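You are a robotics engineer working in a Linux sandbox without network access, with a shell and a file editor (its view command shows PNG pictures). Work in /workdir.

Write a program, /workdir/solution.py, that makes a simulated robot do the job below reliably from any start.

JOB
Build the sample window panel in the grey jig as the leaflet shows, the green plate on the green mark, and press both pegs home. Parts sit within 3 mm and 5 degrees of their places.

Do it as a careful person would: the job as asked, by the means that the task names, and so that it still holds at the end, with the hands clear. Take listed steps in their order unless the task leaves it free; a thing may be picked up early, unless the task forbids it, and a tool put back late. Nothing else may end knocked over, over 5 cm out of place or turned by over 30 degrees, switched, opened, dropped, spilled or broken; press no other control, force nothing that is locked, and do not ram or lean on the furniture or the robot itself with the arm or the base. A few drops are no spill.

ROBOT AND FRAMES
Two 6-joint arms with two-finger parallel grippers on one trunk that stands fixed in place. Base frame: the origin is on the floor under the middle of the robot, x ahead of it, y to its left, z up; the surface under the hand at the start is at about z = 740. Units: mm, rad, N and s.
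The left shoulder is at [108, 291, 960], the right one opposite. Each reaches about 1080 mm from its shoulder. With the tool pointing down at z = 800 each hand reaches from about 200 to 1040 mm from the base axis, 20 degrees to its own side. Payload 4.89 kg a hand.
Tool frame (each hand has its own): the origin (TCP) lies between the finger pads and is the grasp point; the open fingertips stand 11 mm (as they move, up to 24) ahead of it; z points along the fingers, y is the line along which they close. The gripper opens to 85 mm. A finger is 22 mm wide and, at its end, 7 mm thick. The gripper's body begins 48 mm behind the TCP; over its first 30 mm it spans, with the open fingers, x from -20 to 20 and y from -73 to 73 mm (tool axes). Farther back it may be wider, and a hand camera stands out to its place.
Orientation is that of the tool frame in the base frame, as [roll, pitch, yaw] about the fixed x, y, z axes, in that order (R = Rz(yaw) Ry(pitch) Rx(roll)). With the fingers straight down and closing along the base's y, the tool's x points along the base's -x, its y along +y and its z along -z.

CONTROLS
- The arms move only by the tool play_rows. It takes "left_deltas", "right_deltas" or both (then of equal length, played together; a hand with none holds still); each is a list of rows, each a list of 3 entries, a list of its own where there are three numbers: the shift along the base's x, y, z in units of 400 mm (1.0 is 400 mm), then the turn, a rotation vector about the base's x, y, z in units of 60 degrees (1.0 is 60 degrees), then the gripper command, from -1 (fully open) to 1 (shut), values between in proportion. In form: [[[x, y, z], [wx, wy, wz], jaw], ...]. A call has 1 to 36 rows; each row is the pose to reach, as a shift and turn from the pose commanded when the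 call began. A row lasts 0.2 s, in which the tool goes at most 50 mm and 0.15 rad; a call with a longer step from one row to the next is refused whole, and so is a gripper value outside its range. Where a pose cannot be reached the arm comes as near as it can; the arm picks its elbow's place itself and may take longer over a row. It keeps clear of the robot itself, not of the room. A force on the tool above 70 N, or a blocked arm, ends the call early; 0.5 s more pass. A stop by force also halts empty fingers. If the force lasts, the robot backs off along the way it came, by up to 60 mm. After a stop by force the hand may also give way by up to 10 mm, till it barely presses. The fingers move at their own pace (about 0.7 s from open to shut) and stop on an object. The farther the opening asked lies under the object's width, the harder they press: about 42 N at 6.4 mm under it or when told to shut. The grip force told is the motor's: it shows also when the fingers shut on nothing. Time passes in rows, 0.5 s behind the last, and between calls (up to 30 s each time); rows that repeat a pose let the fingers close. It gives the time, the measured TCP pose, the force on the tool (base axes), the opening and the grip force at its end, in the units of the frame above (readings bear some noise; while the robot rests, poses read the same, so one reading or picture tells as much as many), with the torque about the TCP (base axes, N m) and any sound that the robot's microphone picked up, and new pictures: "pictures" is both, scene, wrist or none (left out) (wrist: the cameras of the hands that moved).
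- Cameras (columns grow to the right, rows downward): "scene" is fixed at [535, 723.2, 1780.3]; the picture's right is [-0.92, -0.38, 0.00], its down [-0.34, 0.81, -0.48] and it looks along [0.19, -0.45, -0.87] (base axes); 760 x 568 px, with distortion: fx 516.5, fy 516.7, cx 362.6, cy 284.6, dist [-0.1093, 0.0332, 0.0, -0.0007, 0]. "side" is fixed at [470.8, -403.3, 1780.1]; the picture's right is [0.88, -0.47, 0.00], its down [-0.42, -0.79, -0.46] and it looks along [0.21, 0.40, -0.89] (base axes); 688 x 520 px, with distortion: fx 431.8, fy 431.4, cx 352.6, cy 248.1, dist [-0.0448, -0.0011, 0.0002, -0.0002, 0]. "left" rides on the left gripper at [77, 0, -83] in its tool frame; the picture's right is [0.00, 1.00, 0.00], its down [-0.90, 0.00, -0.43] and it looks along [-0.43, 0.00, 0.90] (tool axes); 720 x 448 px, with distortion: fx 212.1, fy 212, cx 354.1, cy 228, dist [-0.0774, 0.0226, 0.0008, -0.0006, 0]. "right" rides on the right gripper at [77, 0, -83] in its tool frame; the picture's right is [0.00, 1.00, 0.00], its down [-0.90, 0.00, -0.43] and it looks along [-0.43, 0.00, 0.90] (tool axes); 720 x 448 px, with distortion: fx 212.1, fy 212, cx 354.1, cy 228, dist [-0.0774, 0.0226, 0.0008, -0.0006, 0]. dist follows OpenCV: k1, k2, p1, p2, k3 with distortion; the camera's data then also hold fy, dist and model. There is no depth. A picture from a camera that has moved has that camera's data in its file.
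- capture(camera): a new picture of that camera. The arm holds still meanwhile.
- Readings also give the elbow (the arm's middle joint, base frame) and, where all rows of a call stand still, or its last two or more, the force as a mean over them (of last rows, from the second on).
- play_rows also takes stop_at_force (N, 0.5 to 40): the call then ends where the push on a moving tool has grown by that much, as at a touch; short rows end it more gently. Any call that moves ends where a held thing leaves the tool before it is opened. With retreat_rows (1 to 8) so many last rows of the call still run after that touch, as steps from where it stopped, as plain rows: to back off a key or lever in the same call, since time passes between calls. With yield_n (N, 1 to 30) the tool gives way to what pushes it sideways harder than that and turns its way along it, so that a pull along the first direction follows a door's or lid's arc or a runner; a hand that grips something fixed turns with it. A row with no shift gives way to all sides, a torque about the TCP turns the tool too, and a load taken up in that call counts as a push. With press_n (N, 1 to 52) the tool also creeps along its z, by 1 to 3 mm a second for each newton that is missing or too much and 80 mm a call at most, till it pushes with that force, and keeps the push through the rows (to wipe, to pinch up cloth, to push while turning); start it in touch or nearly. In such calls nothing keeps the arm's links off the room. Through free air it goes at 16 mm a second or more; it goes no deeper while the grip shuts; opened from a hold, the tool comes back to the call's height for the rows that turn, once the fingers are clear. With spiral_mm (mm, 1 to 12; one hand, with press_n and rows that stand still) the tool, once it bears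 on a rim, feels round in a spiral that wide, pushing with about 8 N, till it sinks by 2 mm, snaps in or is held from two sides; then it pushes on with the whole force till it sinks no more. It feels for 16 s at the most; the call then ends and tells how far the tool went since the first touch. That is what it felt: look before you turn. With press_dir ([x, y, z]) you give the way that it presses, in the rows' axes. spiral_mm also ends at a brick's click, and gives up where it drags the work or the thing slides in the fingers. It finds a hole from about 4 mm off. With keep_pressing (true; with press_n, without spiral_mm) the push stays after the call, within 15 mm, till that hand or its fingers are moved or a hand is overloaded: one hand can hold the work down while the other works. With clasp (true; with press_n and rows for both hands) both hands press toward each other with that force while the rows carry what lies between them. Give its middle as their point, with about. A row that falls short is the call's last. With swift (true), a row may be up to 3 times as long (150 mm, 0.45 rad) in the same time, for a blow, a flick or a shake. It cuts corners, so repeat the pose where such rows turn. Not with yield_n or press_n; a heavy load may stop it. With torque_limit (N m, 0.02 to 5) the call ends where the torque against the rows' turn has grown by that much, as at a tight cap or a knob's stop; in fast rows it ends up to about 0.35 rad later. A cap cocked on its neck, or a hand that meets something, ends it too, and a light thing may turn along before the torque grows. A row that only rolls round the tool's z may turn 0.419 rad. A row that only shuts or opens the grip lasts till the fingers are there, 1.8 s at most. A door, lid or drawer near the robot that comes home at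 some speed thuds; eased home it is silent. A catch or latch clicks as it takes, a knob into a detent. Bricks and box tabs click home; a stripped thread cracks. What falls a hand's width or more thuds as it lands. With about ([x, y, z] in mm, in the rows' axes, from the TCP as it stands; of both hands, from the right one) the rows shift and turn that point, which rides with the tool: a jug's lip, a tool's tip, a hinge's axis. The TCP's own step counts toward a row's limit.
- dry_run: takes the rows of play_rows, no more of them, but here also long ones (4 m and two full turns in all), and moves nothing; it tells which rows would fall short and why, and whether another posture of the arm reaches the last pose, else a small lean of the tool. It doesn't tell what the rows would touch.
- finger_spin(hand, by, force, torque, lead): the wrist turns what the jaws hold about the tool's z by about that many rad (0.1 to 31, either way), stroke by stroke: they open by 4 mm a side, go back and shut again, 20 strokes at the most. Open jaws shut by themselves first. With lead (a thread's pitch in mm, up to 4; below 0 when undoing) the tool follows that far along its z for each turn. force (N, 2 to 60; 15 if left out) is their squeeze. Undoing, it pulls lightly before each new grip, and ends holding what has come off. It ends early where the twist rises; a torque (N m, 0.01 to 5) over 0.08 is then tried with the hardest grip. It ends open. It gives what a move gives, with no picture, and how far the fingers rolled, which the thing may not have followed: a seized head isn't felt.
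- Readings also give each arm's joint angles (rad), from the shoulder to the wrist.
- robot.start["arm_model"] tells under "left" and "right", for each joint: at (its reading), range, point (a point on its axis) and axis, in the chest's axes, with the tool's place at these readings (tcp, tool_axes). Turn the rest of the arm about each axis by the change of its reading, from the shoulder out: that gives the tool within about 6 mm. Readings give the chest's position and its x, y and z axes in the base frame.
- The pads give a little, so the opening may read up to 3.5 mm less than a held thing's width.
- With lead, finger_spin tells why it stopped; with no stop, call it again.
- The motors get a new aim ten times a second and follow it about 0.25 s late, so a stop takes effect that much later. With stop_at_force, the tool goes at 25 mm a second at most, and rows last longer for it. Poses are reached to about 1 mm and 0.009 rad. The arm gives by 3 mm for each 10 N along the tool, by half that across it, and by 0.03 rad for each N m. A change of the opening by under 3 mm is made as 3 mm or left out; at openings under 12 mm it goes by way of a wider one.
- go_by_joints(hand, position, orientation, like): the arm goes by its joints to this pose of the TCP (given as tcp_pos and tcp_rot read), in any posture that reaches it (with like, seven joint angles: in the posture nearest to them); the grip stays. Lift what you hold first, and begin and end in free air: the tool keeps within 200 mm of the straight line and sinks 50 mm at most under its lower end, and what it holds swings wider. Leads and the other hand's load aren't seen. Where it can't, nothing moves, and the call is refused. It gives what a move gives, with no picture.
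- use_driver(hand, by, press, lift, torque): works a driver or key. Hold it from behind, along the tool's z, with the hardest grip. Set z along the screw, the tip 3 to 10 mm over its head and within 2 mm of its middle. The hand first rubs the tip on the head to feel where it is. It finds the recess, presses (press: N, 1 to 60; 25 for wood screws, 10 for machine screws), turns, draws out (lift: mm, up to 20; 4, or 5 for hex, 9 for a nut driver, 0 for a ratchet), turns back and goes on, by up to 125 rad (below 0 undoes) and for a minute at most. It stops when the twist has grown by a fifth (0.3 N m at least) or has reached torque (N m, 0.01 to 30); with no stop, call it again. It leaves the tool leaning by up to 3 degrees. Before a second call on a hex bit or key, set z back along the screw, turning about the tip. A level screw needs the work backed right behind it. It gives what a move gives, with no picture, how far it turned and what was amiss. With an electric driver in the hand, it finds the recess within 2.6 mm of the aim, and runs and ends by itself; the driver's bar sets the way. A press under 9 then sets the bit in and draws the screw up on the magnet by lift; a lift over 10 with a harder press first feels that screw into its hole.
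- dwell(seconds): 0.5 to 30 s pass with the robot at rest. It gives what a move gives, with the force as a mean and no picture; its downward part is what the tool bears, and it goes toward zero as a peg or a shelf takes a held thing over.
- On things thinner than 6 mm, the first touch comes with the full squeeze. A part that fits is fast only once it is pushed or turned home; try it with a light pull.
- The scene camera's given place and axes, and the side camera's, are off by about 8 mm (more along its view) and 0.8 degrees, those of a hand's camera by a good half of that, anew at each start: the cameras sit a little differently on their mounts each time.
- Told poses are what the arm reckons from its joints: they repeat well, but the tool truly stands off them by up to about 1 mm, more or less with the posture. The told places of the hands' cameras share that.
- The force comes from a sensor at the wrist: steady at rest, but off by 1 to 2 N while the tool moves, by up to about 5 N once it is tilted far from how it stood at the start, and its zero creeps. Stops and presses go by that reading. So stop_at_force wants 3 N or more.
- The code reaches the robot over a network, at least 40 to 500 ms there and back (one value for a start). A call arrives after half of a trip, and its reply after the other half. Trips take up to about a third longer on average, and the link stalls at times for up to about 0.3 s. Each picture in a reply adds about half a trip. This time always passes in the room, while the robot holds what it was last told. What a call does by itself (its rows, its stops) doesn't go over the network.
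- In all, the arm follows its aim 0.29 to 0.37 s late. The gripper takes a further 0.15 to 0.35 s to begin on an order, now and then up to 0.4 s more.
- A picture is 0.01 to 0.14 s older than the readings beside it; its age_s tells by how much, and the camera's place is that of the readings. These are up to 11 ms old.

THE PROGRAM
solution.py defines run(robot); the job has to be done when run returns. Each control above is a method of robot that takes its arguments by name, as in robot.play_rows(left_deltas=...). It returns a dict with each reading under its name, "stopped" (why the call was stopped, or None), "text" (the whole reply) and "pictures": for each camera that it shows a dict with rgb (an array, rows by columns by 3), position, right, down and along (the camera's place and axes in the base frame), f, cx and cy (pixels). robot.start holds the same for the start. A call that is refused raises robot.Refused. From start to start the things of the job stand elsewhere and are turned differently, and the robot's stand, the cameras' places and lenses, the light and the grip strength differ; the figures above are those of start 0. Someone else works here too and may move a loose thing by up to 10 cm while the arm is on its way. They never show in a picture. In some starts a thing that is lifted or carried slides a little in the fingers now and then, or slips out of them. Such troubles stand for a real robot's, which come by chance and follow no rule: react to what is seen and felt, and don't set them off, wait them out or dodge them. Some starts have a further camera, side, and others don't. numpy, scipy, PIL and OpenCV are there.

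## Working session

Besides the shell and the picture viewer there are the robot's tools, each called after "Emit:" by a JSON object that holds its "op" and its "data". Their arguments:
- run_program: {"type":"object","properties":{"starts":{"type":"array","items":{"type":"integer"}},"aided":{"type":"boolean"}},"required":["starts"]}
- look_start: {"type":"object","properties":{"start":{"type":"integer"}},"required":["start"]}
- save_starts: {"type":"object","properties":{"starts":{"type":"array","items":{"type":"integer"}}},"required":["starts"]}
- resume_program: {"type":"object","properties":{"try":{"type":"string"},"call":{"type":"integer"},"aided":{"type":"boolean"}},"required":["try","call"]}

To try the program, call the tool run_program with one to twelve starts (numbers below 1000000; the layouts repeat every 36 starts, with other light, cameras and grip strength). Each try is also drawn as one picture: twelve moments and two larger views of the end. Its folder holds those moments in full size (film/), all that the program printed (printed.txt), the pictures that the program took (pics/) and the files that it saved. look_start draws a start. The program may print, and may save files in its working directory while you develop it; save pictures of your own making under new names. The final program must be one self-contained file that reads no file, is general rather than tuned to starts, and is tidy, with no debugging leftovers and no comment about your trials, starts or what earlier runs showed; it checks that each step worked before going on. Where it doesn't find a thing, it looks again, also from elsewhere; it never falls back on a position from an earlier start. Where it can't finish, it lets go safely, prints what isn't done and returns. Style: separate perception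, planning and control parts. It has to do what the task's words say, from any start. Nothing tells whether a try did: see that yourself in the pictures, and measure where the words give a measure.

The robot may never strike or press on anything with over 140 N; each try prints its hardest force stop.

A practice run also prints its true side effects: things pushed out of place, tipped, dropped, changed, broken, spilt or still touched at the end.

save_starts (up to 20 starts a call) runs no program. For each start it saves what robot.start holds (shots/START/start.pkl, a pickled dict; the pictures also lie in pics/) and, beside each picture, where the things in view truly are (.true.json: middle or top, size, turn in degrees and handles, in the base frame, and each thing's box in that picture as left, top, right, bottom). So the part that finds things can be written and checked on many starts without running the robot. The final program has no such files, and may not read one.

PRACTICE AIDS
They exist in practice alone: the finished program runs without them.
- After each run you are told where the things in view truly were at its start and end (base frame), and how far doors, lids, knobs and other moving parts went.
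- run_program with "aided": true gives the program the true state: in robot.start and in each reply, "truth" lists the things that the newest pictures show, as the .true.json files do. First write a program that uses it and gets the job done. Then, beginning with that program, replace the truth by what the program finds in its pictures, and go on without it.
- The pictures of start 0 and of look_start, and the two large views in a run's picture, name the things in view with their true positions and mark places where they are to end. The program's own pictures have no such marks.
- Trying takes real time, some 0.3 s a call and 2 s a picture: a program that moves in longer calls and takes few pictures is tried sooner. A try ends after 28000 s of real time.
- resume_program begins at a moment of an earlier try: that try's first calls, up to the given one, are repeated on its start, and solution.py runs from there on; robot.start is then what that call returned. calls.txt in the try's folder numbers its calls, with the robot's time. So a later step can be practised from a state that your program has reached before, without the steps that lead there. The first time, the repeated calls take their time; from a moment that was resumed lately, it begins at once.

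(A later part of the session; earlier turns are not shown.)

```bash
cd /workdir && cat src/a_geometry.py src/b_models.py src/z_job.py
```

```text
"""Builds the sample window panel in its jig: plates, studs, trimmers, insulation, board and pegs.

Parts of this file: geometry and models, perception, planning, control, and the job itself.
Lengths are in mm, angles in rad, poses are 4 x 4 matrices in the base frame unless said otherwise.
"""
import contextlib
import copy
import functools
import itertools
from collections import namedtuple

import cv2
import numpy as np
from scipy.spatial.transform import Rotation

# ======================================================================================
# Geometry
# ======================================================================================

X, Y, Z = np.eye(3)
DOWN = np.diag([-1.0, 1.0, -1.0])  # the tool pointing down, its camera toward the robot
rad = np.radians
norm = np.linalg.norm


def expm(vector):
    return Rotation.from_rotvec(vector).as_matrix()


def logm(matrix):
    return Rotation.from_matrix(matrix[:3, :3]).as_rotvec()


def pose(position=(0, 0, 0), rotation=np.eye(3)):
    """One pose, or a stack of them from stacks of positions or rotations."""
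    count = np.broadcast_shapes(np.shape(position)[:-1], np.shape(rotation)[:-2])
    out = np.tile(np.eye(4), (*count, 1, 1))
    out[..., :3, :3], out[..., :3, 3] = rotation, position
    return out


def flat_pose(x, y, z, yaw=0.0):
    return pose((x, y, z), expm(Z * yaw))


HALF_TURN, END_OVER_END = flat_pose(0, 0, 0, np.pi), pose(rotation=expm(Y * np.pi))


def inv(T):
    return pose(-T[:3, 3] @ T[:3, :3], T[:3, :3].T)


def apply(T, points):
    return np.asarray(points, float) @ T[:3, :3].T + T[:3, 3]


def shifted(T, offset):
    return pose(T[:3, 3] + offset, T[:3, :3])


def nudged(T, step):
    """T shifted by step[:3] and turned about its own origin by the rotation vector step[3:]."""
    return pose(T[:3, 3] + step[:3], expm(step[3:]) @ T[:3, :3])


def difference(T, reference):
    """The step that nudges reference onto T."""
    return np.r_[T[:3, 3] - reference[:3, 3], logm(T[:3, :3] @ reference[:3, :3].T)]


def yaw_of(T):
    return np.arctan2(T[1, 0], T[0, 0])


def wrap(angle):
    return (angle + np.pi) % (2 * np.pi) - np.pi


def unit(vector):
    return vector / np.maximum(norm(vector, axis=-1, keepdims=True), 1e-9)


def turn_between(a, b):
    """The shortest rotation vector that takes direction a to direction b."""
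    axis = np.cross(a, b)
    return unit(axis) * np.arctan2(norm(axis), a @ b)


def grid(*ticks):
    """All combinations of the ticks, one in a row."""
    return np.stack(np.meshgrid(*ticks), -1).reshape(-1, len(ticks))


def circle(radius, count):
    """Level offsets, evenly round a circle."""
    return [radius * np.array([np.cos(a), np.sin(a), 0]) for a in np.linspace(0, 2 * np.pi, count, endpoint=False)]


def box(x, y, z):
    """An axis-aligned box from three (low, high) ranges, as its two extreme corners."""
    return np.sort(np.array([x, y, z], float), axis=1).T


def box_distance(boxes, points):
    """Signed distance of each point to the nearest of the boxes."""
    gaps = np.maximum(boxes[:, None, 0] - points, points - boxes[:, None, 1])
    return (norm(np.maximum(gaps, 0), axis=2) + np.minimum(gaps.max(2), 0)).min(0)


def surface_points(boxes, spacing):
    """Points on the faces of the boxes, at most spacing apart."""
    clouds = []
    for low, high in boxes:
        points = grid(*[np.linspace(a, b, int(np.ceil((b - a) / spacing)) + 1) for a, b in zip(low, high)])
        clouds.append(points[((points == low) | (points == high)).any(1)])
    return np.concatenate(clouds)


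def sight_blocked(boxes, eye, points):
    """Which of the points are hidden from the eye by one of the boxes."""
    rays = points - eye
    scale = 1 / np.where(np.abs(rays) < 1e-9, 1e-9, rays)
    hidden = np.zeros(len(points), bool)
    for low, high in boxes:
        a, b = (low - eye) * scale, (high - eye) * scale
        enter, leave = np.minimum(a, b).max(1), np.maximum(a, b).min(1)
        hidden |= (enter < leave) & (enter < 1) & (leave > 0)
    return hidden


# ======================================================================================
# Models of the things (each in its own frame: origin in the middle, x along it, z up)
# ======================================================================================

TIMBER_WIDTH, TIMBER_HEIGHT = 38.0, 63.0
NOTCH_WIDTH, NOTCH_DEPTH = 39.2, 8.0
PLATE_AT, STUD_AT, TRIMMER_AT, BAY_AT = 161.0, 81.0, 75.0, 118.0  # from the panel's middle
JIG_THICKNESS, POCKET_DEPTH, BOARD_THICKNESS = 18.0, 14.0, 9.0
PEG_HEAD, PEG_SHANK = 12.0, 29.0  # their lengths
PEG_HEAD_RADIUS, PEG_SHANK_RADIUS, PEG_TIP_RADIUS = 10.5, 6.0, 4.75
PEG_LYING = pose((0, 0, 8.9), expm(Y * rad(10)))  # how a peg lies over a point of a level surface


class Shape:
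    """The visible edges of a thing, as closely spaced samples, and its bulk, as boxes."""

    def __init__(self, size, boxes):
        self.size = np.array(size, float)
        self.boxes = np.array(boxes, float).reshape(-1, 2, 3)
        self.hull = np.array([[self.boxes[:, 0].min(0), self.boxes[:, 1].max(0)]])
        self.opaque = self.boxes + np.array([[0.15], [-0.15]])  # what surely hides its own far edges
        self.samples = np.zeros((0, 4, 3))  # point, tangent, normals of the two faces that meet
        self.tags = np.zeros(0, "U8")

    def bulk(self):
        return surface_points(self.hull, 22)

    def add_edge(self, a, b, face, other_face, tag, spacing=4.0, margin=1.5):
        a, b = np.array(a, float), np.array(b, float)
        length, tangent = norm(b - a), unit(b - a)
        count = max(2, int(length / spacing))
        for s in np.linspace(margin, length - margin, count):
            self._add([a + tangent * s, tangent, face, other_face], tag)

    def add_outline(self, corners, z, face, tag, walls=True, **options):
        """A closed outline at height z, with the material on its left."""
        for a, b in zip(corners, np.roll(corners, -1, axis=0)):
            wall = np.cross(unit(np.r_[np.subtract(b, a), 0]), Z) if walls else face
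            self.add_edge([*a, z], [*b, z], face, wall, tag, **options)

    def add_hole(self, x, y, z, radius):
        for angle in np.linspace(0, 2 * np.pi, int(radius * 3), endpoint=False):
            out = np.array([np.cos(angle), np.sin(angle), 0])
            self._add([np.array([x, y, z]) + radius * out, np.cross(out, Z), Z, -out], "hole")

    def _add(self, sample, tag):
        self.samples = np.concatenate([self.samples, [sample]])
        self.tags = np.append(self.tags, tag)

    def edges_from(self, eye):
        """Points, tangents and tags of the edges that face an eye (given in the shape's frame)."""
        points, tangents, face, other_face = self.samples.transpose(1, 0, 2)
        sight = unit(eye - points)
        first, second = (face * sight).sum(1), (other_face * sight).sum(1)
        shown = np.maximum(first, second) > 0.08
        return points[shown], tangents[shown], self.tags[shown]


class PegShape(Shape):
    """A peg with its tip toward +x. Being round, it has an outline that depends on where it is seen from."""

    def __init__(self):
        self.end = (PEG_HEAD + PEG_SHANK) / 2
        self.neck = PEG_HEAD - self.end
        self.barrels = (-self.end, self.neck, PEG_HEAD_RADIUS), (self.neck, self.end, PEG_SHANK_RADIUS)
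        super().__init__((2 * self.end, 2 * PEG_HEAD_RADIUS, 2 * PEG_HEAD_RADIUS),
                         [box((a, b), (-r, r), (-r, r)) for a, b, r in self.barrels])
        self.opaque = self.boxes * [1, 0.68, 0.68]

    def edges_from(self, eye):
        toward = unit(eye * [0, 1, 1])
        aside = np.cross(X, toward)
        edges = [(X * x + s * r * aside, X) for a, b, r in self.barrels for x in np.arange(a + 2, b - 1, 2.0) for s in (-1, 1)]
        for x, r, facing in ((-self.end, PEG_HEAD_RADIUS, -1), (self.neck, PEG_HEAD_RADIUS, 1), (self.end, PEG_TIP_RADIUS, 1)):
            half = toward * (-1 if (eye[0] - x) * facing > 0 else 1)
            for angle in np.linspace(-1.2, 1.2, int(r)):
                out = half * np.cos(angle) + aside * np.sin(angle)
                if x != self.neck or abs(r * np.sin(angle)) > PEG_SHANK_RADIUS + 0.5:
                    edges.append((X * x + r * out, np.cross(X, out)))
        return *np.array(edges).transpose(1, 0, 2), np.full(len(edges), "top")


def rectangle(x, y):
    return np.array([(x[0], y[0]), (x[1], y[0]), (x[1], y[1]), (x[0], y[1])], float)


def beam_shape(length, width, height, notch_at=None, bevel=0.9):
    """A beam with eased edges; with notch_at it has two notches in its +y face, that far from its middle."""
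    x, y, z = length / 2, width / 2, height / 2
    floor = y - NOTCH_DEPTH
    outline, boxes = [(-x, -y), (x, -y), (x, y)], [box((-x, x), (-y, y), (-z, z))]
    if notch_at:
        inner, outer = notch_at - NOTCH_WIDTH / 2, notch_at + NOTCH_WIDTH / 2
        outline += [(outer, y), (outer, floor), (inner, floor), (inner, y),
                    (-inner, y), (-inner, floor), (-outer, floor), (-outer, y)]
        boxes = [box((-x, x), (-y, floor), (-z, z))]
        boxes += [box(span, (-y, y), (-z, z)) for span in ((-x, -outer), (-inner, inner), (outer, x))]
    outline = np.array(outline + [(-x, y)])
    shape = Shape((length, width, height), boxes)
    shape.add_outline(outline, z - bevel, Z, "top")
    shape.add_outline(outline, bevel - z, -Z, "bottom")
    for before, corner, after in zip(np.roll(outline, 1, 0), outline, np.roll(outline, -1, 0)):
        a, b = unit(np.r_[corner - before, 0]), unit(np.r_[after - corner, 0])
        if np.cross(a, b)[2] > 0:
            shape.add_edge([*corner, -z], [*corner, z], np.cross(a, Z), np.cross(b, Z), "upright", margin=4.0)
    return shape


def plate_shape():
    shape = beam_shape(240.0, TIMBER_WIDTH, TIMBER_HEIGHT, STUD_AT)
    shape.add_hole(0, 0, TIMBER_HEIGHT / 2, 6.0)
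    return shape


def board_shape():
    x, y, z, window_x, window_y = 180.0, 100.0, BOARD_THICKNESS / 2, 55.5, 61.5
    boxes = [box((s * window_x, s * x), (-y, y), (-z, z)) for s in (-1, 1)]
    boxes += [box((-x, x), (s * window_y, s * y), (-z, z)) for s in (-1, 1)]
    shape = Shape((2 * x, 2 * y, 2 * z), boxes)
    shape.add_outline(rectangle((-x, x), (-y, y)), z, Z, "top", spacing=6.0)
    shape.add_outline(rectangle((-window_x, window_x), (-window_y, window_y))[::-1], z, Z, "top")
    for s in (-1, 1):
        shape.add_hole(s * PLATE_AT, 0, z, 6.3)
    return shape


def ring_shape(radius):
    shape = Shape((2 * radius, 2 * radius, 0), [box((0, 0), (0, 0), (0, 0))])
    shape.add_hole(0, 0, 0, radius)
    return shape


def jig_shape():
    """The jig; its origin is on its floor, and its +y end bears the green mark."""
    boxes = [box((-139, 139), (-199, 199), (-JIG_THICKNESS, 0))]
    for sx in (-1, 1):
        for sy in (-1, 1):
            boxes += [box((sx * 120.5, sx * 136), (sy * 127, sy * 196), (0, POCKET_DEPTH)),
                      box((sx * 87, sx * 136), (sy * 180.5, sy * 196), (0, POCKET_DEPTH)),
                      box((sx * 103, sx * 136), (sy * 127, sy * 141.5), (0, POCKET_DEPTH))]
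    shape = Shape((278, 398, 0), boxes)
    for s in (-1, 1):
        shape.add_edge((s * 139, -120, 0), (s * 139, 120, 0), Z, Z, "rim", spacing=6.0)
        shape.add_outline(rectangle((-134.7, -115.7), (s * 60 - 25.3, s * 60 + 25.3)), 0, Z, "label", walls=False)
    shape.add_outline(rectangle((-99.8, 99.5), (142.0, 178.8)), 0, Z, "mark", walls=False)
    shape.add_outline(rectangle((-100.1, 100.2), (-180.0, -142.7)), 0, Z, "mark", walls=False)
    return shape


def leaflet_shape():
    """The room that the leaflet and its pallet take up behind the jig, in the jig's frame."""
    steps = [box((258 + 0.7 * (z - 32), 600), (-225, 225), (z, z + 15)) for z in range(32, 300, 15)]
    return Shape((342, 450, 330), [box((258, 600), (-240, 240), (-JIG_THICKNESS, 32))] + steps)


def finger_tip(opening):
    """How far the fingertips stand ahead of the TCP."""
    return np.sqrt(57.5 ** 2 - (opening / 2 - 5.5) ** 2) - 33.0


def gripper_boxes(opening):
    """The bulk of the fingers, their links and the palm, in the tool frame."""
    tip, y = finger_tip(opening), opening / 2
    boxes = [box((-32, 32), (-42, 42), (-140, -72)), box((-20, 20), (-45, 45), (-80, -50))]
    for s in (-1, 1):
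        boxes += [box((-11, 11), (s * y, s * (y + 8)), (tip - 38, tip)),
                  box((-8, 8), (s * y, s * (y + 13)), (tip - 38, tip - 17)),
                  box((-18, 18), (s * y, s * (y + 15)), (tip - 55, tip - 37)),
                  box((-14, 14), (s * y, s * (y + 32)), (-90, tip - 44)),
                  box((-20, 20), (s * (y / 2 + 2), s * (y + 15)), (-90, tip - 50))]
    return np.array(boxes)


@functools.lru_cache(maxsize=None)
def hand_bulk(opening):
    """Points on the surface of the whole hand, with its camera, in the tool frame."""
    fittings = [box((64, 104), (-15, 15), (-116, -75)), box((32, 70), (-6, 6), (-135, -98)),
                box((-58, -30), (-20, 20), (-122, -72))]
    return np.concatenate([surface_points(gripper_boxes(opening)[2:], 11), surface_points(fittings, 20),
                           surface_points(gripper_boxes(opening)[:2], 20)])


PLATE = plate_shape()
STUD = beam_shape(298.6, TIMBER_WIDTH, TIMBER_HEIGHT, TRIMMER_AT)
TRIMMER = beam_shape(139.0, TIMBER_WIDTH, TIMBER_HEIGHT)
BLOCK = beam_shape(122.0, 46.0, 61.0, bevel=1.8)
BOARD = board_shape()
PEG = PegShape()
PEG_FACE = ring_shape(PEG_HEAD_RADIUS - 0.1)
BOARD_HOLE = ring_shape(6.3)
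STAND = beam_shape(100.0, 40.0, 28.0)
JIG = jig_shape()
LEAFLET = leaflet_shape()


class Body:
    """A shape at a pose."""

    def __init__(self, shape, T):
        self.shape, self.T = shape, T


# ======================================================================================
# The job
# ======================================================================================

FLOOR_GUESS = 740.0 + JIG_THICKNESS
# Tool poses as x, y, z, yaw, pitch, roll (mm, degrees): in the base frame, then from the jig's middle.
JIG_SEARCH = [(660, 90, 1030, 0, 12, 0), (700, 200, 1050, -90, 10, 0), (560, -60, 1080, 20, 15, 0)]
JIG_VIEWS = [(-20, 0, 200, 0, -20, 0), (20, 0, 230, 90, 0, 0), (170, 100, 260, 0, 0, -12), (20, 10, 230, -90, 0, 0)]
BENCH_VIEWS = {
    "left": [(-60, 370, 320, -90, 0, 0), (230, 400, 290, -90, 0, 12), (200, 400, 290, 0, 10, 0), (-90, 450, 320, 0, 0, 0)],
    "right": [(0, -470, 300, 90, 0, 0), (140, -520, 280, 0, 5, 0), (-80, -420, 300, 0, 0, 0)],
}
# Views round a place: turn, distance, height over the table, pitch.
RING_VIEWS = [(0, 0, 320, 0)] + [(turn, 130, 215, 12) for turn in (-140, -75, 0, 75, 140)]
MOST_SETBACKS, MOST_ACTIONS = 14, 70
STEPS = [(SOLE, HEAD), (STUDS,), (TRIMMERS,), (BLOCKS,), (SHEATHING,), (PEGS,)]


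def listed_pose(entry, origin=np.eye(4)):
    return origin @ tool_pose(entry[:3], *rad(entry[3:]))


def mirrored(entry):
    x, y, z, yaw, pitch, roll = entry
    return x, -y, z, -yaw, pitch, -roll


class Job(Skills):
    def __init__(self, robot):
        super().__init__(robot)
        self.setbacks, self.frame_checked = 0, True

    @property
    def variation(self):
        """-1, 0 or 1, changing with each setback, so that a search is not repeated from the very same places."""
        return (self.setbacks + 1) % 3 - 1

    def survey(self):
        """Finds the jig, fits both hand cameras to it, and finds the parts."""
        views, jig = [], None
        for entry in JIG_SEARCH:
            views.append(self.look_from(self.left, listed_pose(entry)))
            jig = find_jig(views[-1:], FLOOR_GUESS) or find_jig(views, FLOOR_GUESS)
            if jig:
                break
        else:
            raise Trouble("the jig was not found")
        jig.T = flat_pose(*jig.T[:3, 3], yaw_of(jig.T))
        self.scene = Scene(jig)
        for arm in self.arms:
            entries = JIG_VIEWS if arm is self.left else [mirrored(entry) for entry in JIG_VIEWS]
            own = [self.look_from(arm, listed_pose(entry, jig.T)) for entry in entries]
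            seen = jig if arm is self.left else Body(JIG, jig.T)
            if calibrate(arm.mount, own, seen) < 0.6:
                raise Trouble(f"the {arm.side} camera could not be fitted to the jig")
            arm.set_error(jig.T @ inv(seen.T))
            views += own + [self.look_from(arm, listed_pose(entry, jig.T)) for entry in BENCH_VIEWS[arm.side]]
        for kind in (SHEATHING, STUDS, SOLE, HEAD, TRIMMERS, BLOCKS, PEG_STAND):
            self.scene.discover(kind, views)
        for part in self.scene.parts:
            self.scene.refit(part, nearest_views(views, part), 4)

    def find_missing(self, kinds):
        """Looks over the bench anew while parts of these kinds are not known."""
        views, origin = [], shifted(self.scene.jig.T, self.variation * np.array([60, 90, 0]))
        for arm in self.arms:
            if any(self.scene.missing(kind) for kind in kinds):
                arm.ask_opening(85)
                views += self.views_from(arm, [listed_pose(entry, origin) for entry in BENCH_VIEWS[arm.side]])
                for kind in kinds:
                    self.scene.discover(kind, views)
        for kind in kinds:
            if self.scene.missing(kind):
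                raise Trouble(f"a {kind.name} was not found")

    def views_from(self, arm, tools):
        """Pictures from those of these poses that the hand can get to."""
        views = []
        for tool in tools:
            with contextlib.suppress(NoWay):
                views.append(self.look_from(arm, tool))
        return views

    def inspect(self, arm):
        """Measures the frame anew, with the camera of the hand that will add to it."""
        views = self.view_jig(arm)
        for part in self.scene.seated(SOLE, HEAD, STUDS, TRIMMERS):
            if not self.is_seen_home(part, views):
                self.confirm(arm, part)
        self.frame_checked = True

    def search_near(self, kind, place):
        """Views a place from several sides, and takes stock of what lies there."""
        arm, heading = self.nearest_arm(place)
        arm.ask_opening(85)
        tools, lowest = [], max([0] + [apply(part.T, part.shape.bulk)[:, 2].max() + 80 for part in self.scene.parts])
        for turn, radius, height, pitch in RING_VIEWS:
            tool = tool_pose([*place[:2], max(self.scene.table_z + height, lowest)], heading + rad(turn + 20 * self.variation), rad(pitch))
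            tools.append(shifted(tool, radius * unit(tool[:3, 0] * [1, 1, 0])))
        self.scene.review(self.views_from(arm, tools), place, kind)
        if kind is PEGS and self.scene.missing(PEGS) and self.scene.seated(SHEATHING):
            for seat in seats_of(self.scene, PEGS)[3::12]:
                arm, heading = self.nearest_arm(seat[:3, 3])
                view = self.look_from(arm, tool_pose(seat[:3, 3] + Z * 90, heading, rad(20)))
                self.scene.discover_standing(seat, view)

    def recover(self, trouble):
        """Frees the hands after a step that failed, and finds out where the part that it was about has got to."""
        part = self.part
        self.frame_checked = False
        if isinstance(trouble, Dropped):
            self.scene.parts.remove(part)
        self.back_off()
        if any(arm.held for arm in self.arms):
            self.put_aside()
        elif part:
            self.search_near(part.kind, part.centre)
            for found in self.scene.loose(part.kind) if part.kind in self.step else []:
                found.seat = seat_taken(self.scene, found, not isinstance(trouble, NotHome))
                if found.seated and found.kind is not PEGS:
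                    self.confirm(self.nearest_arm(found.centre)[0], found)

    @property
    def step(self):
        """The kinds of the first step that is not done."""
        return next((kinds for kinds in STEPS if len(self.scene.seated(*kinds)) < sum(kind.count for kind in kinds)), ())

    def plan_seating(self, part):
        return plan_move(self.scene, self.arms, part, seats_of(self.scene, part.kind))

    def plan_clearing(self, part):
        return plan_aside(self.scene, self.arms, part)

    def move_next(self, parts):
        """Brings one of these parts nearer to its seat, first any that has fallen. If none can be taken, makes room."""
        strays = [part for part in parts if self.scene.is_stray(part)]
        move = min(filter(None, map(self.plan_seating, strays or parts)), key=lambda move: move.cost, default=None)
        if move:
            if move.final and not strays and move.part.kind is not PEGS and (move.part.kind is SHEATHING or not self.frame_checked):
                self.inspect(move.arm)
            return self.transfer(move, self.plan_seating)
        self.part = (strays or parts)[0]
        for other in self.scene.neighbours(self.part):
            move = self.plan_clearing(other)
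            if move:
                return self.transfer(move, self.plan_clearing)
        self.scene.failed_picks.clear()
        raise Trouble(f"no hand can take the {self.part.kind.name}")

    def advance(self):
        """Does the next thing that the job needs. Tells whether there was one."""
        kinds, proud = self.step, [peg for peg in self.scene.seated(PEGS) if not peg.pressed]
        if any(self.scene.missing(kind) for kind in kinds):
            self.find_missing(kinds)
        elif kinds:
            self.move_next(self.scene.loose(*kinds))
        elif proud:
            self.press_home(proud[0])
        return bool(kinds or proud)

    def build(self):
        self.survey()
        pending = None
        for _ in range(MOST_ACTIONS):
            try:
                if pending:
                    self.recover(pending)
                elif not self.advance():
                    return
                pending = None
            except Trouble as trouble:
                log("TROUBLE", trouble)
                pending, self.setbacks = trouble, self.setbacks + 1
                if self.setbacks > MOST_SETBACKS:
                    raise

    def withdraw(self):
        """Leaves the hands empty and clear of the work."""
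        with contextlib.suppress(Trouble):
            self.back_off()
            if any(arm.held for arm in self.arms):
                self.put_aside()
        for arm in self.arms:
            with contextlib.suppress(Trouble):
                self.park(arm)

    def undone(self):
        done = [part.kind for part in self.scene.seated() if part.kind is not PEGS or part.pressed] if self.scene else []
        return [f"{kind.count - done.count(kind)} x {kind.name}" for kinds in STEPS for kind in kinds if done.count(kind) < kind.count]


def run(robot):
    job = Job(robot)
    try:
        job.build()
    except Trouble as trouble:
        print("Stopped:", trouble)
    finally:
        if job.scene:
            job.withdraw()
        print("Not in place: " + ", ".join(job.undone()) if job.undone() else "The panel is built.")
```

```bash
cd /workdir && cat src/e_scene.py src/f_kinematics.py
```

```text
# ======================================================================================
# Perception: what is known of the bench
# ======================================================================================

Kind = namedtuple("Kind", "name shape material count")
SOLE = Kind("sole plate", PLATE, "green", 1)
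HEAD = Kind("head plate", PLATE, "pine", 1)
STUDS = Kind("stud", STUD, "pine", 2)
TRIMMERS = Kind("trimmer", TRIMMER, "pine", 2)
BLOCKS = Kind("insulation block", BLOCK, "brown", 2)
SHEATHING = Kind("board", BOARD, "pine", 1)
PEGS = Kind("peg", PEG, "brown", 2)
PEG_STAND = Kind("peg stand", STAND, "pine", 1)

CRISP_EDGES = ("top", "hole", "rim", "label", "mark")  # those that no shadow blurs
BATTEN_HEIGHT = 32.0
PANEL_HEIGHT = TIMBER_HEIGHT + BOARD_THICKNESS


class Part(Body):
    def __init__(self, kind, T):
        super().__init__(kind.shape, T)
        self.kind, self.seat, self.pressed = kind, None, False  # seat: the one that it has been put into

    @property
    def seated(self):
        return self.seat is not None

    @property
    def centre(self):
        return self.T[:3, 3]


def is_level(shape, T):
    """Whether a part lies the way it does on the table at the start."""
    return T[2, 2] > (0.95 if shape is PEG else 0.9993)


def lying(shape, T):
    """The pose of a part that lies level over a pose on some surface."""
    return T @ (PEG_LYING if shape is PEG else pose(Z * shape.size[2] / 2))


def footing(shape, T):
    """The pose on its surface of a part that lies level."""
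    return T @ inv(lying(shape, np.eye(4)))


def nearest_views(views, body, count=4):
    """The views that show most of a body, and largest."""
    def worth(view):
        shown = len(visible_edges(body, view, tags=CRISP_EDGES)[0])
        return shown * max(unit(view.eye - body.T[:3, 3])[2], 0) / norm(view.eye - body.T[:3, 3])
    return sorted(views, key=worth, reverse=True)[:count]


class Scene:
    def __init__(self, jig):
        self.jig, self.parts = jig, []
        self.failed_picks = []  # tool poses at which the fingers got no hold

    @property
    def floor_z(self):
        return self.jig.T[2, 3]

    @property
    def table_z(self):
        return self.floor_z - JIG_THICKNESS

    @property
    def bodies(self):
        return [self.jig] + self.parts

    def others(self, part):
        return [body for body in self.bodies if body is not part]

    @property
    def bench(self):
        """The x and y ranges in which parts may lie."""
        x, y = self.jig.T[:2, 3]
        return (x - 380, x + 470), (y - 700, y + 700)

    def surfaces(self, kind):
        """The heights at which a part of this kind may lie, the usual one first."""
        others = {SHEATHING: [self.table_z, self.floor_z + TIMBER_HEIGHT], PEGS: [self.floor_z, self.floor_z + PANEL_HEIGHT]}.get(kind, [self.floor_z])
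        return [self.table_z + BATTEN_HEIGHT * (kind is SHEATHING)] + others

    def seated(self, *kinds):
        return [part for part in self.parts if part.seated and (part.kind in kinds or not kinds)]

    def loose(self, *kinds):
        return [part for part in self.parts if not part.seated and (part.kind in kinds or not kinds)]

    def missing(self, kind):
        return kind.count - sum(part.kind is kind for part in self.parts)

    def is_stray(self, part):
        """Whether a loose part has fallen over, or onto the jig or another part."""
        return not is_level(part.shape, part.T) or footing(part.shape, part.T)[2, 3] > self.surfaces(part.kind)[0] + 5

    def neighbours(self, part):
        """The loose beams that leave no room for a finger beside a part, the nearest first."""
        gaps = {other: box_distance(part.shape.boxes, apply(inv(part.T) @ other.T, other.shape.bulk)).min()
                for other in self.loose(SOLE, HEAD, STUDS, TRIMMERS, BLOCKS) if other is not part}
        return sorted((other for other in gaps if gaps[other] < 45), key=gaps.get)

    def discover(self, kind, views, area=None, surface=None):
        """Adds those parts of a kind that lie level in the views and that are not known yet."""
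        surface, size = surface or self.surfaces(kind)[0], kind.shape.size
        if kind is PEGS:
            guesses = PlaneMap(views, surface + 10, area or self.bench, brownness, self.parts).pegs(8)
        else:
            plane = PlaneMap(views, surface + size[2], area or self.bench, woodiness, self.parts)
            guesses = plane.boards(2) if kind is SHEATHING else plane.rectangles(*size[:2], 5)
        for guess in guesses:
            part = Part(kind, lying(kind.shape, flat_pose(*guess[:2, 3], surface, yaw_of(guess))))
            if self.missing(kind) and all(norm(part.centre - other.centre) > min(size[1], 35) for other in self.parts):
                near = nearest_views(views, part)
                if self.refit(part, near, 6) and self.material(part, near) == kind.material:
                    self.parts.append(part)

    def depth_of(self, points):
        """How deep each point lies in the table or in a known thing; below zero where it is clear of all."""
        depth = self.table_z - points[:, 2]
        for body in self.bodies + [Body(LEAFLET, self.jig.T)]:
            local = apply(inv(body.T), points)
            near = box_distance(body.shape.hull, local) < 10
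            depth[near] = np.maximum(depth[near], -box_distance(body.shape.boxes, local[near]))
        return depth

    def discover_fallen(self, kind, views, place):
        """Adds a part that may lie any way up and lean on others. Straight edges that belong to nothing known give the lead."""
        shape, maps = kind.shape, [EdgeMap(view, 5) for view in views]
        samples = shape.samples[::len(shape.samples) // 70]
        leads, guesses = [], []
        for ends in lines_in_space(maps, self.table_z + np.r_[0:170:5.0, 170:310:10.0], place, 340):
            points = np.linspace(*ends, 5)
            known = np.median(self.depth_of(points)) > -4
            if len(leads) < 14 and not known and all(norm(np.cross(points - a, unit(b - a)), axis=1).max() > 4 for a, b in leads):
                leads.append(ends)
                poses = poses_along(shape, ends)
                inner = surface_points(shape.hull, 50) @ poses[:, :3, :3].transpose(0, 2, 1) + poses[:, None, :3, 3]
                depths = self.depth_of(inner.reshape(-1, 3)).reshape(len(poses), -1).max(1)
                poses = poses[(depths < 8) & (depths > -20)]
                if len(poses):
                    scores = mean_support(np.concatenate([edges.support(samples, poses) for edges in maps], axis=1), 30)
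                    guesses += [(poses[i], scores[i]) for i in np.argsort(-scores)[:20]]
        trials = []
        for guess in best_apart(*map(np.array, zip(*guesses)), shape, 6, 12) if guesses else []:
            rough = Body(shape, guess)
            fit_pose(rough, views, [8, 8, 8, 0.1, 0.05, 0.05], (6, 4, 3), self.bodies)
            for turn in (np.eye(4), HALF_TURN)[:1 + (shape in (PLATE, STUD))]:
                part = Part(kind, rough.T @ turn)
                share = fit_pose(part, views, [5, 5, 5, 0.1, 0.03, 0.03], (4, 3, 2), self.bodies)
                trials.append((share * (self.material(part, views) == kind.material), part))
        _dbg[:] = leads, guesses, trials
        share, part = max(trials, key=lambda trial: trial[0], default=(0, None))
        log("   fallen", kind.name, round(share, 2), part and show(part.T))
        if share > 0.55:
            self.parts.append(part)

    def examine(self, part, views):
        """Finds out how a beam or board is tilted, and which face of a plate bears the hole: one that shows none is down."""
        fit_pose(part, views, [8, 8, 8, 0.1, 0.05, 0.05], (6, 4, 3, 2), self.bodies)
        if part.shape is PLATE:
            poses = sorted((part.T, part.T @ END_OVER_END), key=lambda T: T[2, 2])
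            down, up = (fit_pose(Body(PLATE, T), views, [1, 1, 0.5, 1e-3, 1e-3, 1e-3], (3, 2), self.others(part), ("hole",))
                        for T in poses)
            part.T = poses[int(up > max(down, 0.45))]
            log("   hole shares", down, up)
        self.refit(part, views, 4)
        log("   found", part.kind.name, show(part.T))

    def discover_standing(self, seat, view):
        """Adds a peg that stands in its hole, upright or leaning."""
        head = find_ring(PEG_FACE, apply(seat, -X * (PEG.end + 15)), view, (8, 8))
        if head is not None and self.missing(PEGS):
            axis = unit(apply(seat, X * (PEG.neck + BOARD_THICKNESS / 2)) - head)
            peg = Part(PEGS, pose(head + axis * PEG.end, expm(turn_between(seat[:3, 0], axis)) @ seat[:3, :3]))
            if self.material(peg, [view]) == PEGS.material:
                self.parts.append(peg)

    def review(self, views, place, wanted):
        """Brings what is known of the loose parts round a place up to date, and looks there for a wanted kind."""
        kinds = [wanted]
        for part in self.loose():
            near = box_distance(part.shape.hull, apply(inv(part.T), [place]))[0] < 170
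            if near and not self.find_again(part, nearest_views(views, part)):
                self.parts.remove(part)
                kinds.append(part.kind)
        for kind in kinds:
            known = len(self.parts)
            for surface in self.surfaces(kind):
                if self.missing(kind):
                    self.discover(kind, views, [(value - 300, value + 300) for value in place[:2]], surface)
            if kind is not PEGS:
                if self.missing(kind):
                    self.discover_fallen(kind, views, place)
                for part in self.parts[known:]:
                    self.examine(part, views)

    @staticmethod
    def material(part, views):
        """What the face of a part that is turned up seems to be made of."""
        if part.kind is PEGS:
            spots = patch(part, (-15, 12), (-2, 2), 5) if is_level(PEG, part.T) else patch(part, (-PEG.end,) * 2, (-6, 6), 0)
            return material_of(median_colour(views, spots))
        axis, half = np.abs(part.T[2, :3]).argmax(), part.shape.size / 2
        points = grid(np.linspace(0.4, 0.8, 7) if part.kind is SHEATHING else np.linspace(0.2, 0.4, 7),
                      *[np.linspace(-0.3, 0.3, 4)] * 2) * half
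        points[:, axis] = half[axis] * np.sign(part.T[2, axis])
        return material_of(median_colour(views, apply(part.T, points)[None]))

    def refit(self, part, views, reach=8, widely=False):
        """Fits a loose part anew, where it may have been shifted a little. Tells whether the views show it there."""
        guesses, level = [part.T], is_level(part.shape, part.T)
        if level and part.shape in (PLATE, STUD, PEG):
            guesses.append(lying(part.shape, footing(part.shape, part.T) @ HALF_TURN))
        if widely:
            guesses = [shifted(T, offset) for T in guesses for offset in circle(9, 8)]
        doubt = [10, 10, 1.0, 0.003, 0.003, 0.5 if part.kind is PEGS else 0.1] if level else [6, 6, 1.5, 0.02, 0.01, 0.06]
        trials = [Body(part.shape, T) for T in guesses]
        views = [in_brown(view) for view in views] if part.kind is PEGS else views
        shares = [fit_pose(trial, views, doubt, (reach, reach / 2, 3, 2), self.others(part), CRISP_EDGES if level else None)
                  for trial in trials]
        if max(shares) < (0.62 if level else 0.5) + 0.12 * widely:
            return False
        part.T = trials[np.argmax(shares)].T
        if level:
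            foot = footing(part.shape, part.T)
            surface = min(self.surfaces(part.kind), key=lambda z: abs(z - foot[2, 3]))
            if abs(surface - foot[2, 3]) < 4:
                part.T = lying(part.shape, flat_pose(*foot[:2, 3], surface, yaw_of(foot)))
        return True

    def find_again(self, part, views):
        return self.refit(part, views) or self.refit(part, views, widely=True)

    def refit_seated(self, part, views):
        """Measures a part that has been put into the jig. Tells whether the views show it there."""
        before = part.T
        share = fit_pose(part, views, [3, 3, 3, 0.004, 0.03, 0.02], (6, 3, 2, 2), self.bodies, CRISP_EDGES)
        if share < 0.6:
            part.T = before
        return share >= 0.6

# ======================================================================================
# Planning: reach, paths, grasps
# ======================================================================================

TRUNK_FRONT = 280.0  # the wrists stay ahead of this


class Kinematics:
    """Closed-form reach of one arm, from the model that the robot tells."""

    def __init__(self, model, chest):
        points, axes, tcp = np.array(model["point"]), np.array(model["axis"]), np.array(model["tcp"])
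        pitch_axis, pointing = axes[1], np.array(model["tool_axes"])[2]

        def in_arm_plane(vector):
            return norm(vector - pitch_axis * (vector @ pitch_axis))

        self.mirror = np.array([1, np.sign(points[0, 1]), 1])
        self.base = points[0] + chest
        self.hand = (tcp - points[5]) @ pointing
        wrist = tcp - self.hand * pointing
        self.upper, self.fore = in_arm_plane(points[3] - points[1]), in_arm_plane(points[4] - points[3])
        self.link, self.sideways = in_arm_plane(wrist - points[4]), abs((wrist - points[0]) @ pitch_axis)
        self.roll_limit = model["range"][6][1]

    def solve(self, T):
        """The arm's heading, the last joint's angle, the reach to spare and the wrist link's direction."""
        pointing, tool_x = T[:3, 2] * self.mirror, T[:3, 0] * self.mirror
        wrist = (T[:3, 3] - self.base) * self.mirror - self.hand * pointing
        radius = np.sqrt(max(wrist[0] ** 2 + wrist[1] ** 2 - self.sideways ** 2, 1.0))
        heading = np.arctan2(wrist[1], wrist[0]) + np.arctan2(self.sideways, radius)
        outward = np.array([np.cos(heading), np.sin(heading), 0])
        pitch = np.arctan2(-pointing[2], pointing @ outward)
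        link = outward * np.sin(pitch) + Z * np.cos(pitch)
        stretch = np.hypot(radius - self.link * np.sin(pitch), wrist[2] - self.link * np.cos(pitch))
        roll = np.arctan2(np.cross(link, tool_x) @ pointing, -link @ tool_x)
        spare = min(self.upper + self.fore - stretch, stretch - 250, radius - 280, self.base[0] + wrist[0] - TRUNK_FRONT)
        return heading, roll, spare, link * self.mirror

    def wrist_spheres(self, T):
        """Centres and radii of spheres that fill the wrist at a tool pose."""
        heading, _, _, link = self.solve(T)
        sideways = np.array([-np.sin(heading), np.cos(heading), 0]) * self.mirror
        wrist = T[:3, 3] - self.hand * T[:3, 2]
        centres = [wrist + T[:3, 2] * s for s in (90, 45, 0, -25)] + [wrist - link * self.link / 2]
        centres += [wrist - link * self.link + sideways * s for s in (0, 45, 90, 135)] + [wrist - link * (self.link + 25)]
        return np.array(centres), 44.0

    def reaches(self, T, spare=6.0):
        _, roll, left_over, _ = self.solve(T)
        return left_over >= spare and abs(roll) < self.roll_limit - 0.08

    def coordinates(self, T):
        """Position, lean and a yaw that is continuous over the last joint's range."""
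        lean = turn_between(-Z, T[:3, 2])
        heading, roll, _, _ = self.solve(T)
        about = self.mirror[1] * (roll + heading)
        return np.r_[T[:3, 3], lean[:2], about + wrap(yaw_of(expm(-lean) @ T[:3, :3] @ DOWN) - about)]

    def line(self, start, goal, shift=45.0, turn=0.14, ease=True):
        """Tool poses from start to goal, at most shift and turn apart."""
        a, b = self.coordinates(start), self.coordinates(goal)
        span = b - a
        rows = max(norm(span[:3]) / shift, (norm(span[3:5]) + abs(span[5])) / turn)
        count = max(1, int(np.ceil(rows + (2 if ease and rows > 1 else 0))))
        paces = np.minimum(np.minimum(np.arange(1, count + 1), np.arange(count, 0, -1)) / 3, 1) if ease else np.ones(count)
        steps = a + span * (np.cumsum(paces) / paces.sum())[:, None]
        return [pose(c[:3], expm([c[3], c[4], 0]) @ expm(Z * c[5]) @ DOWN) for c in steps]


def tool_pose(position, yaw=0.0, pitch=0.0, roll=0.0):
    """The tool pointing down, turned by yaw; a positive pitch leans its tip away from its camera."""
    return pose(position, expm(Z * yaw) @ expm(-Y * pitch) @ expm(X * roll) @ DOWN)
```

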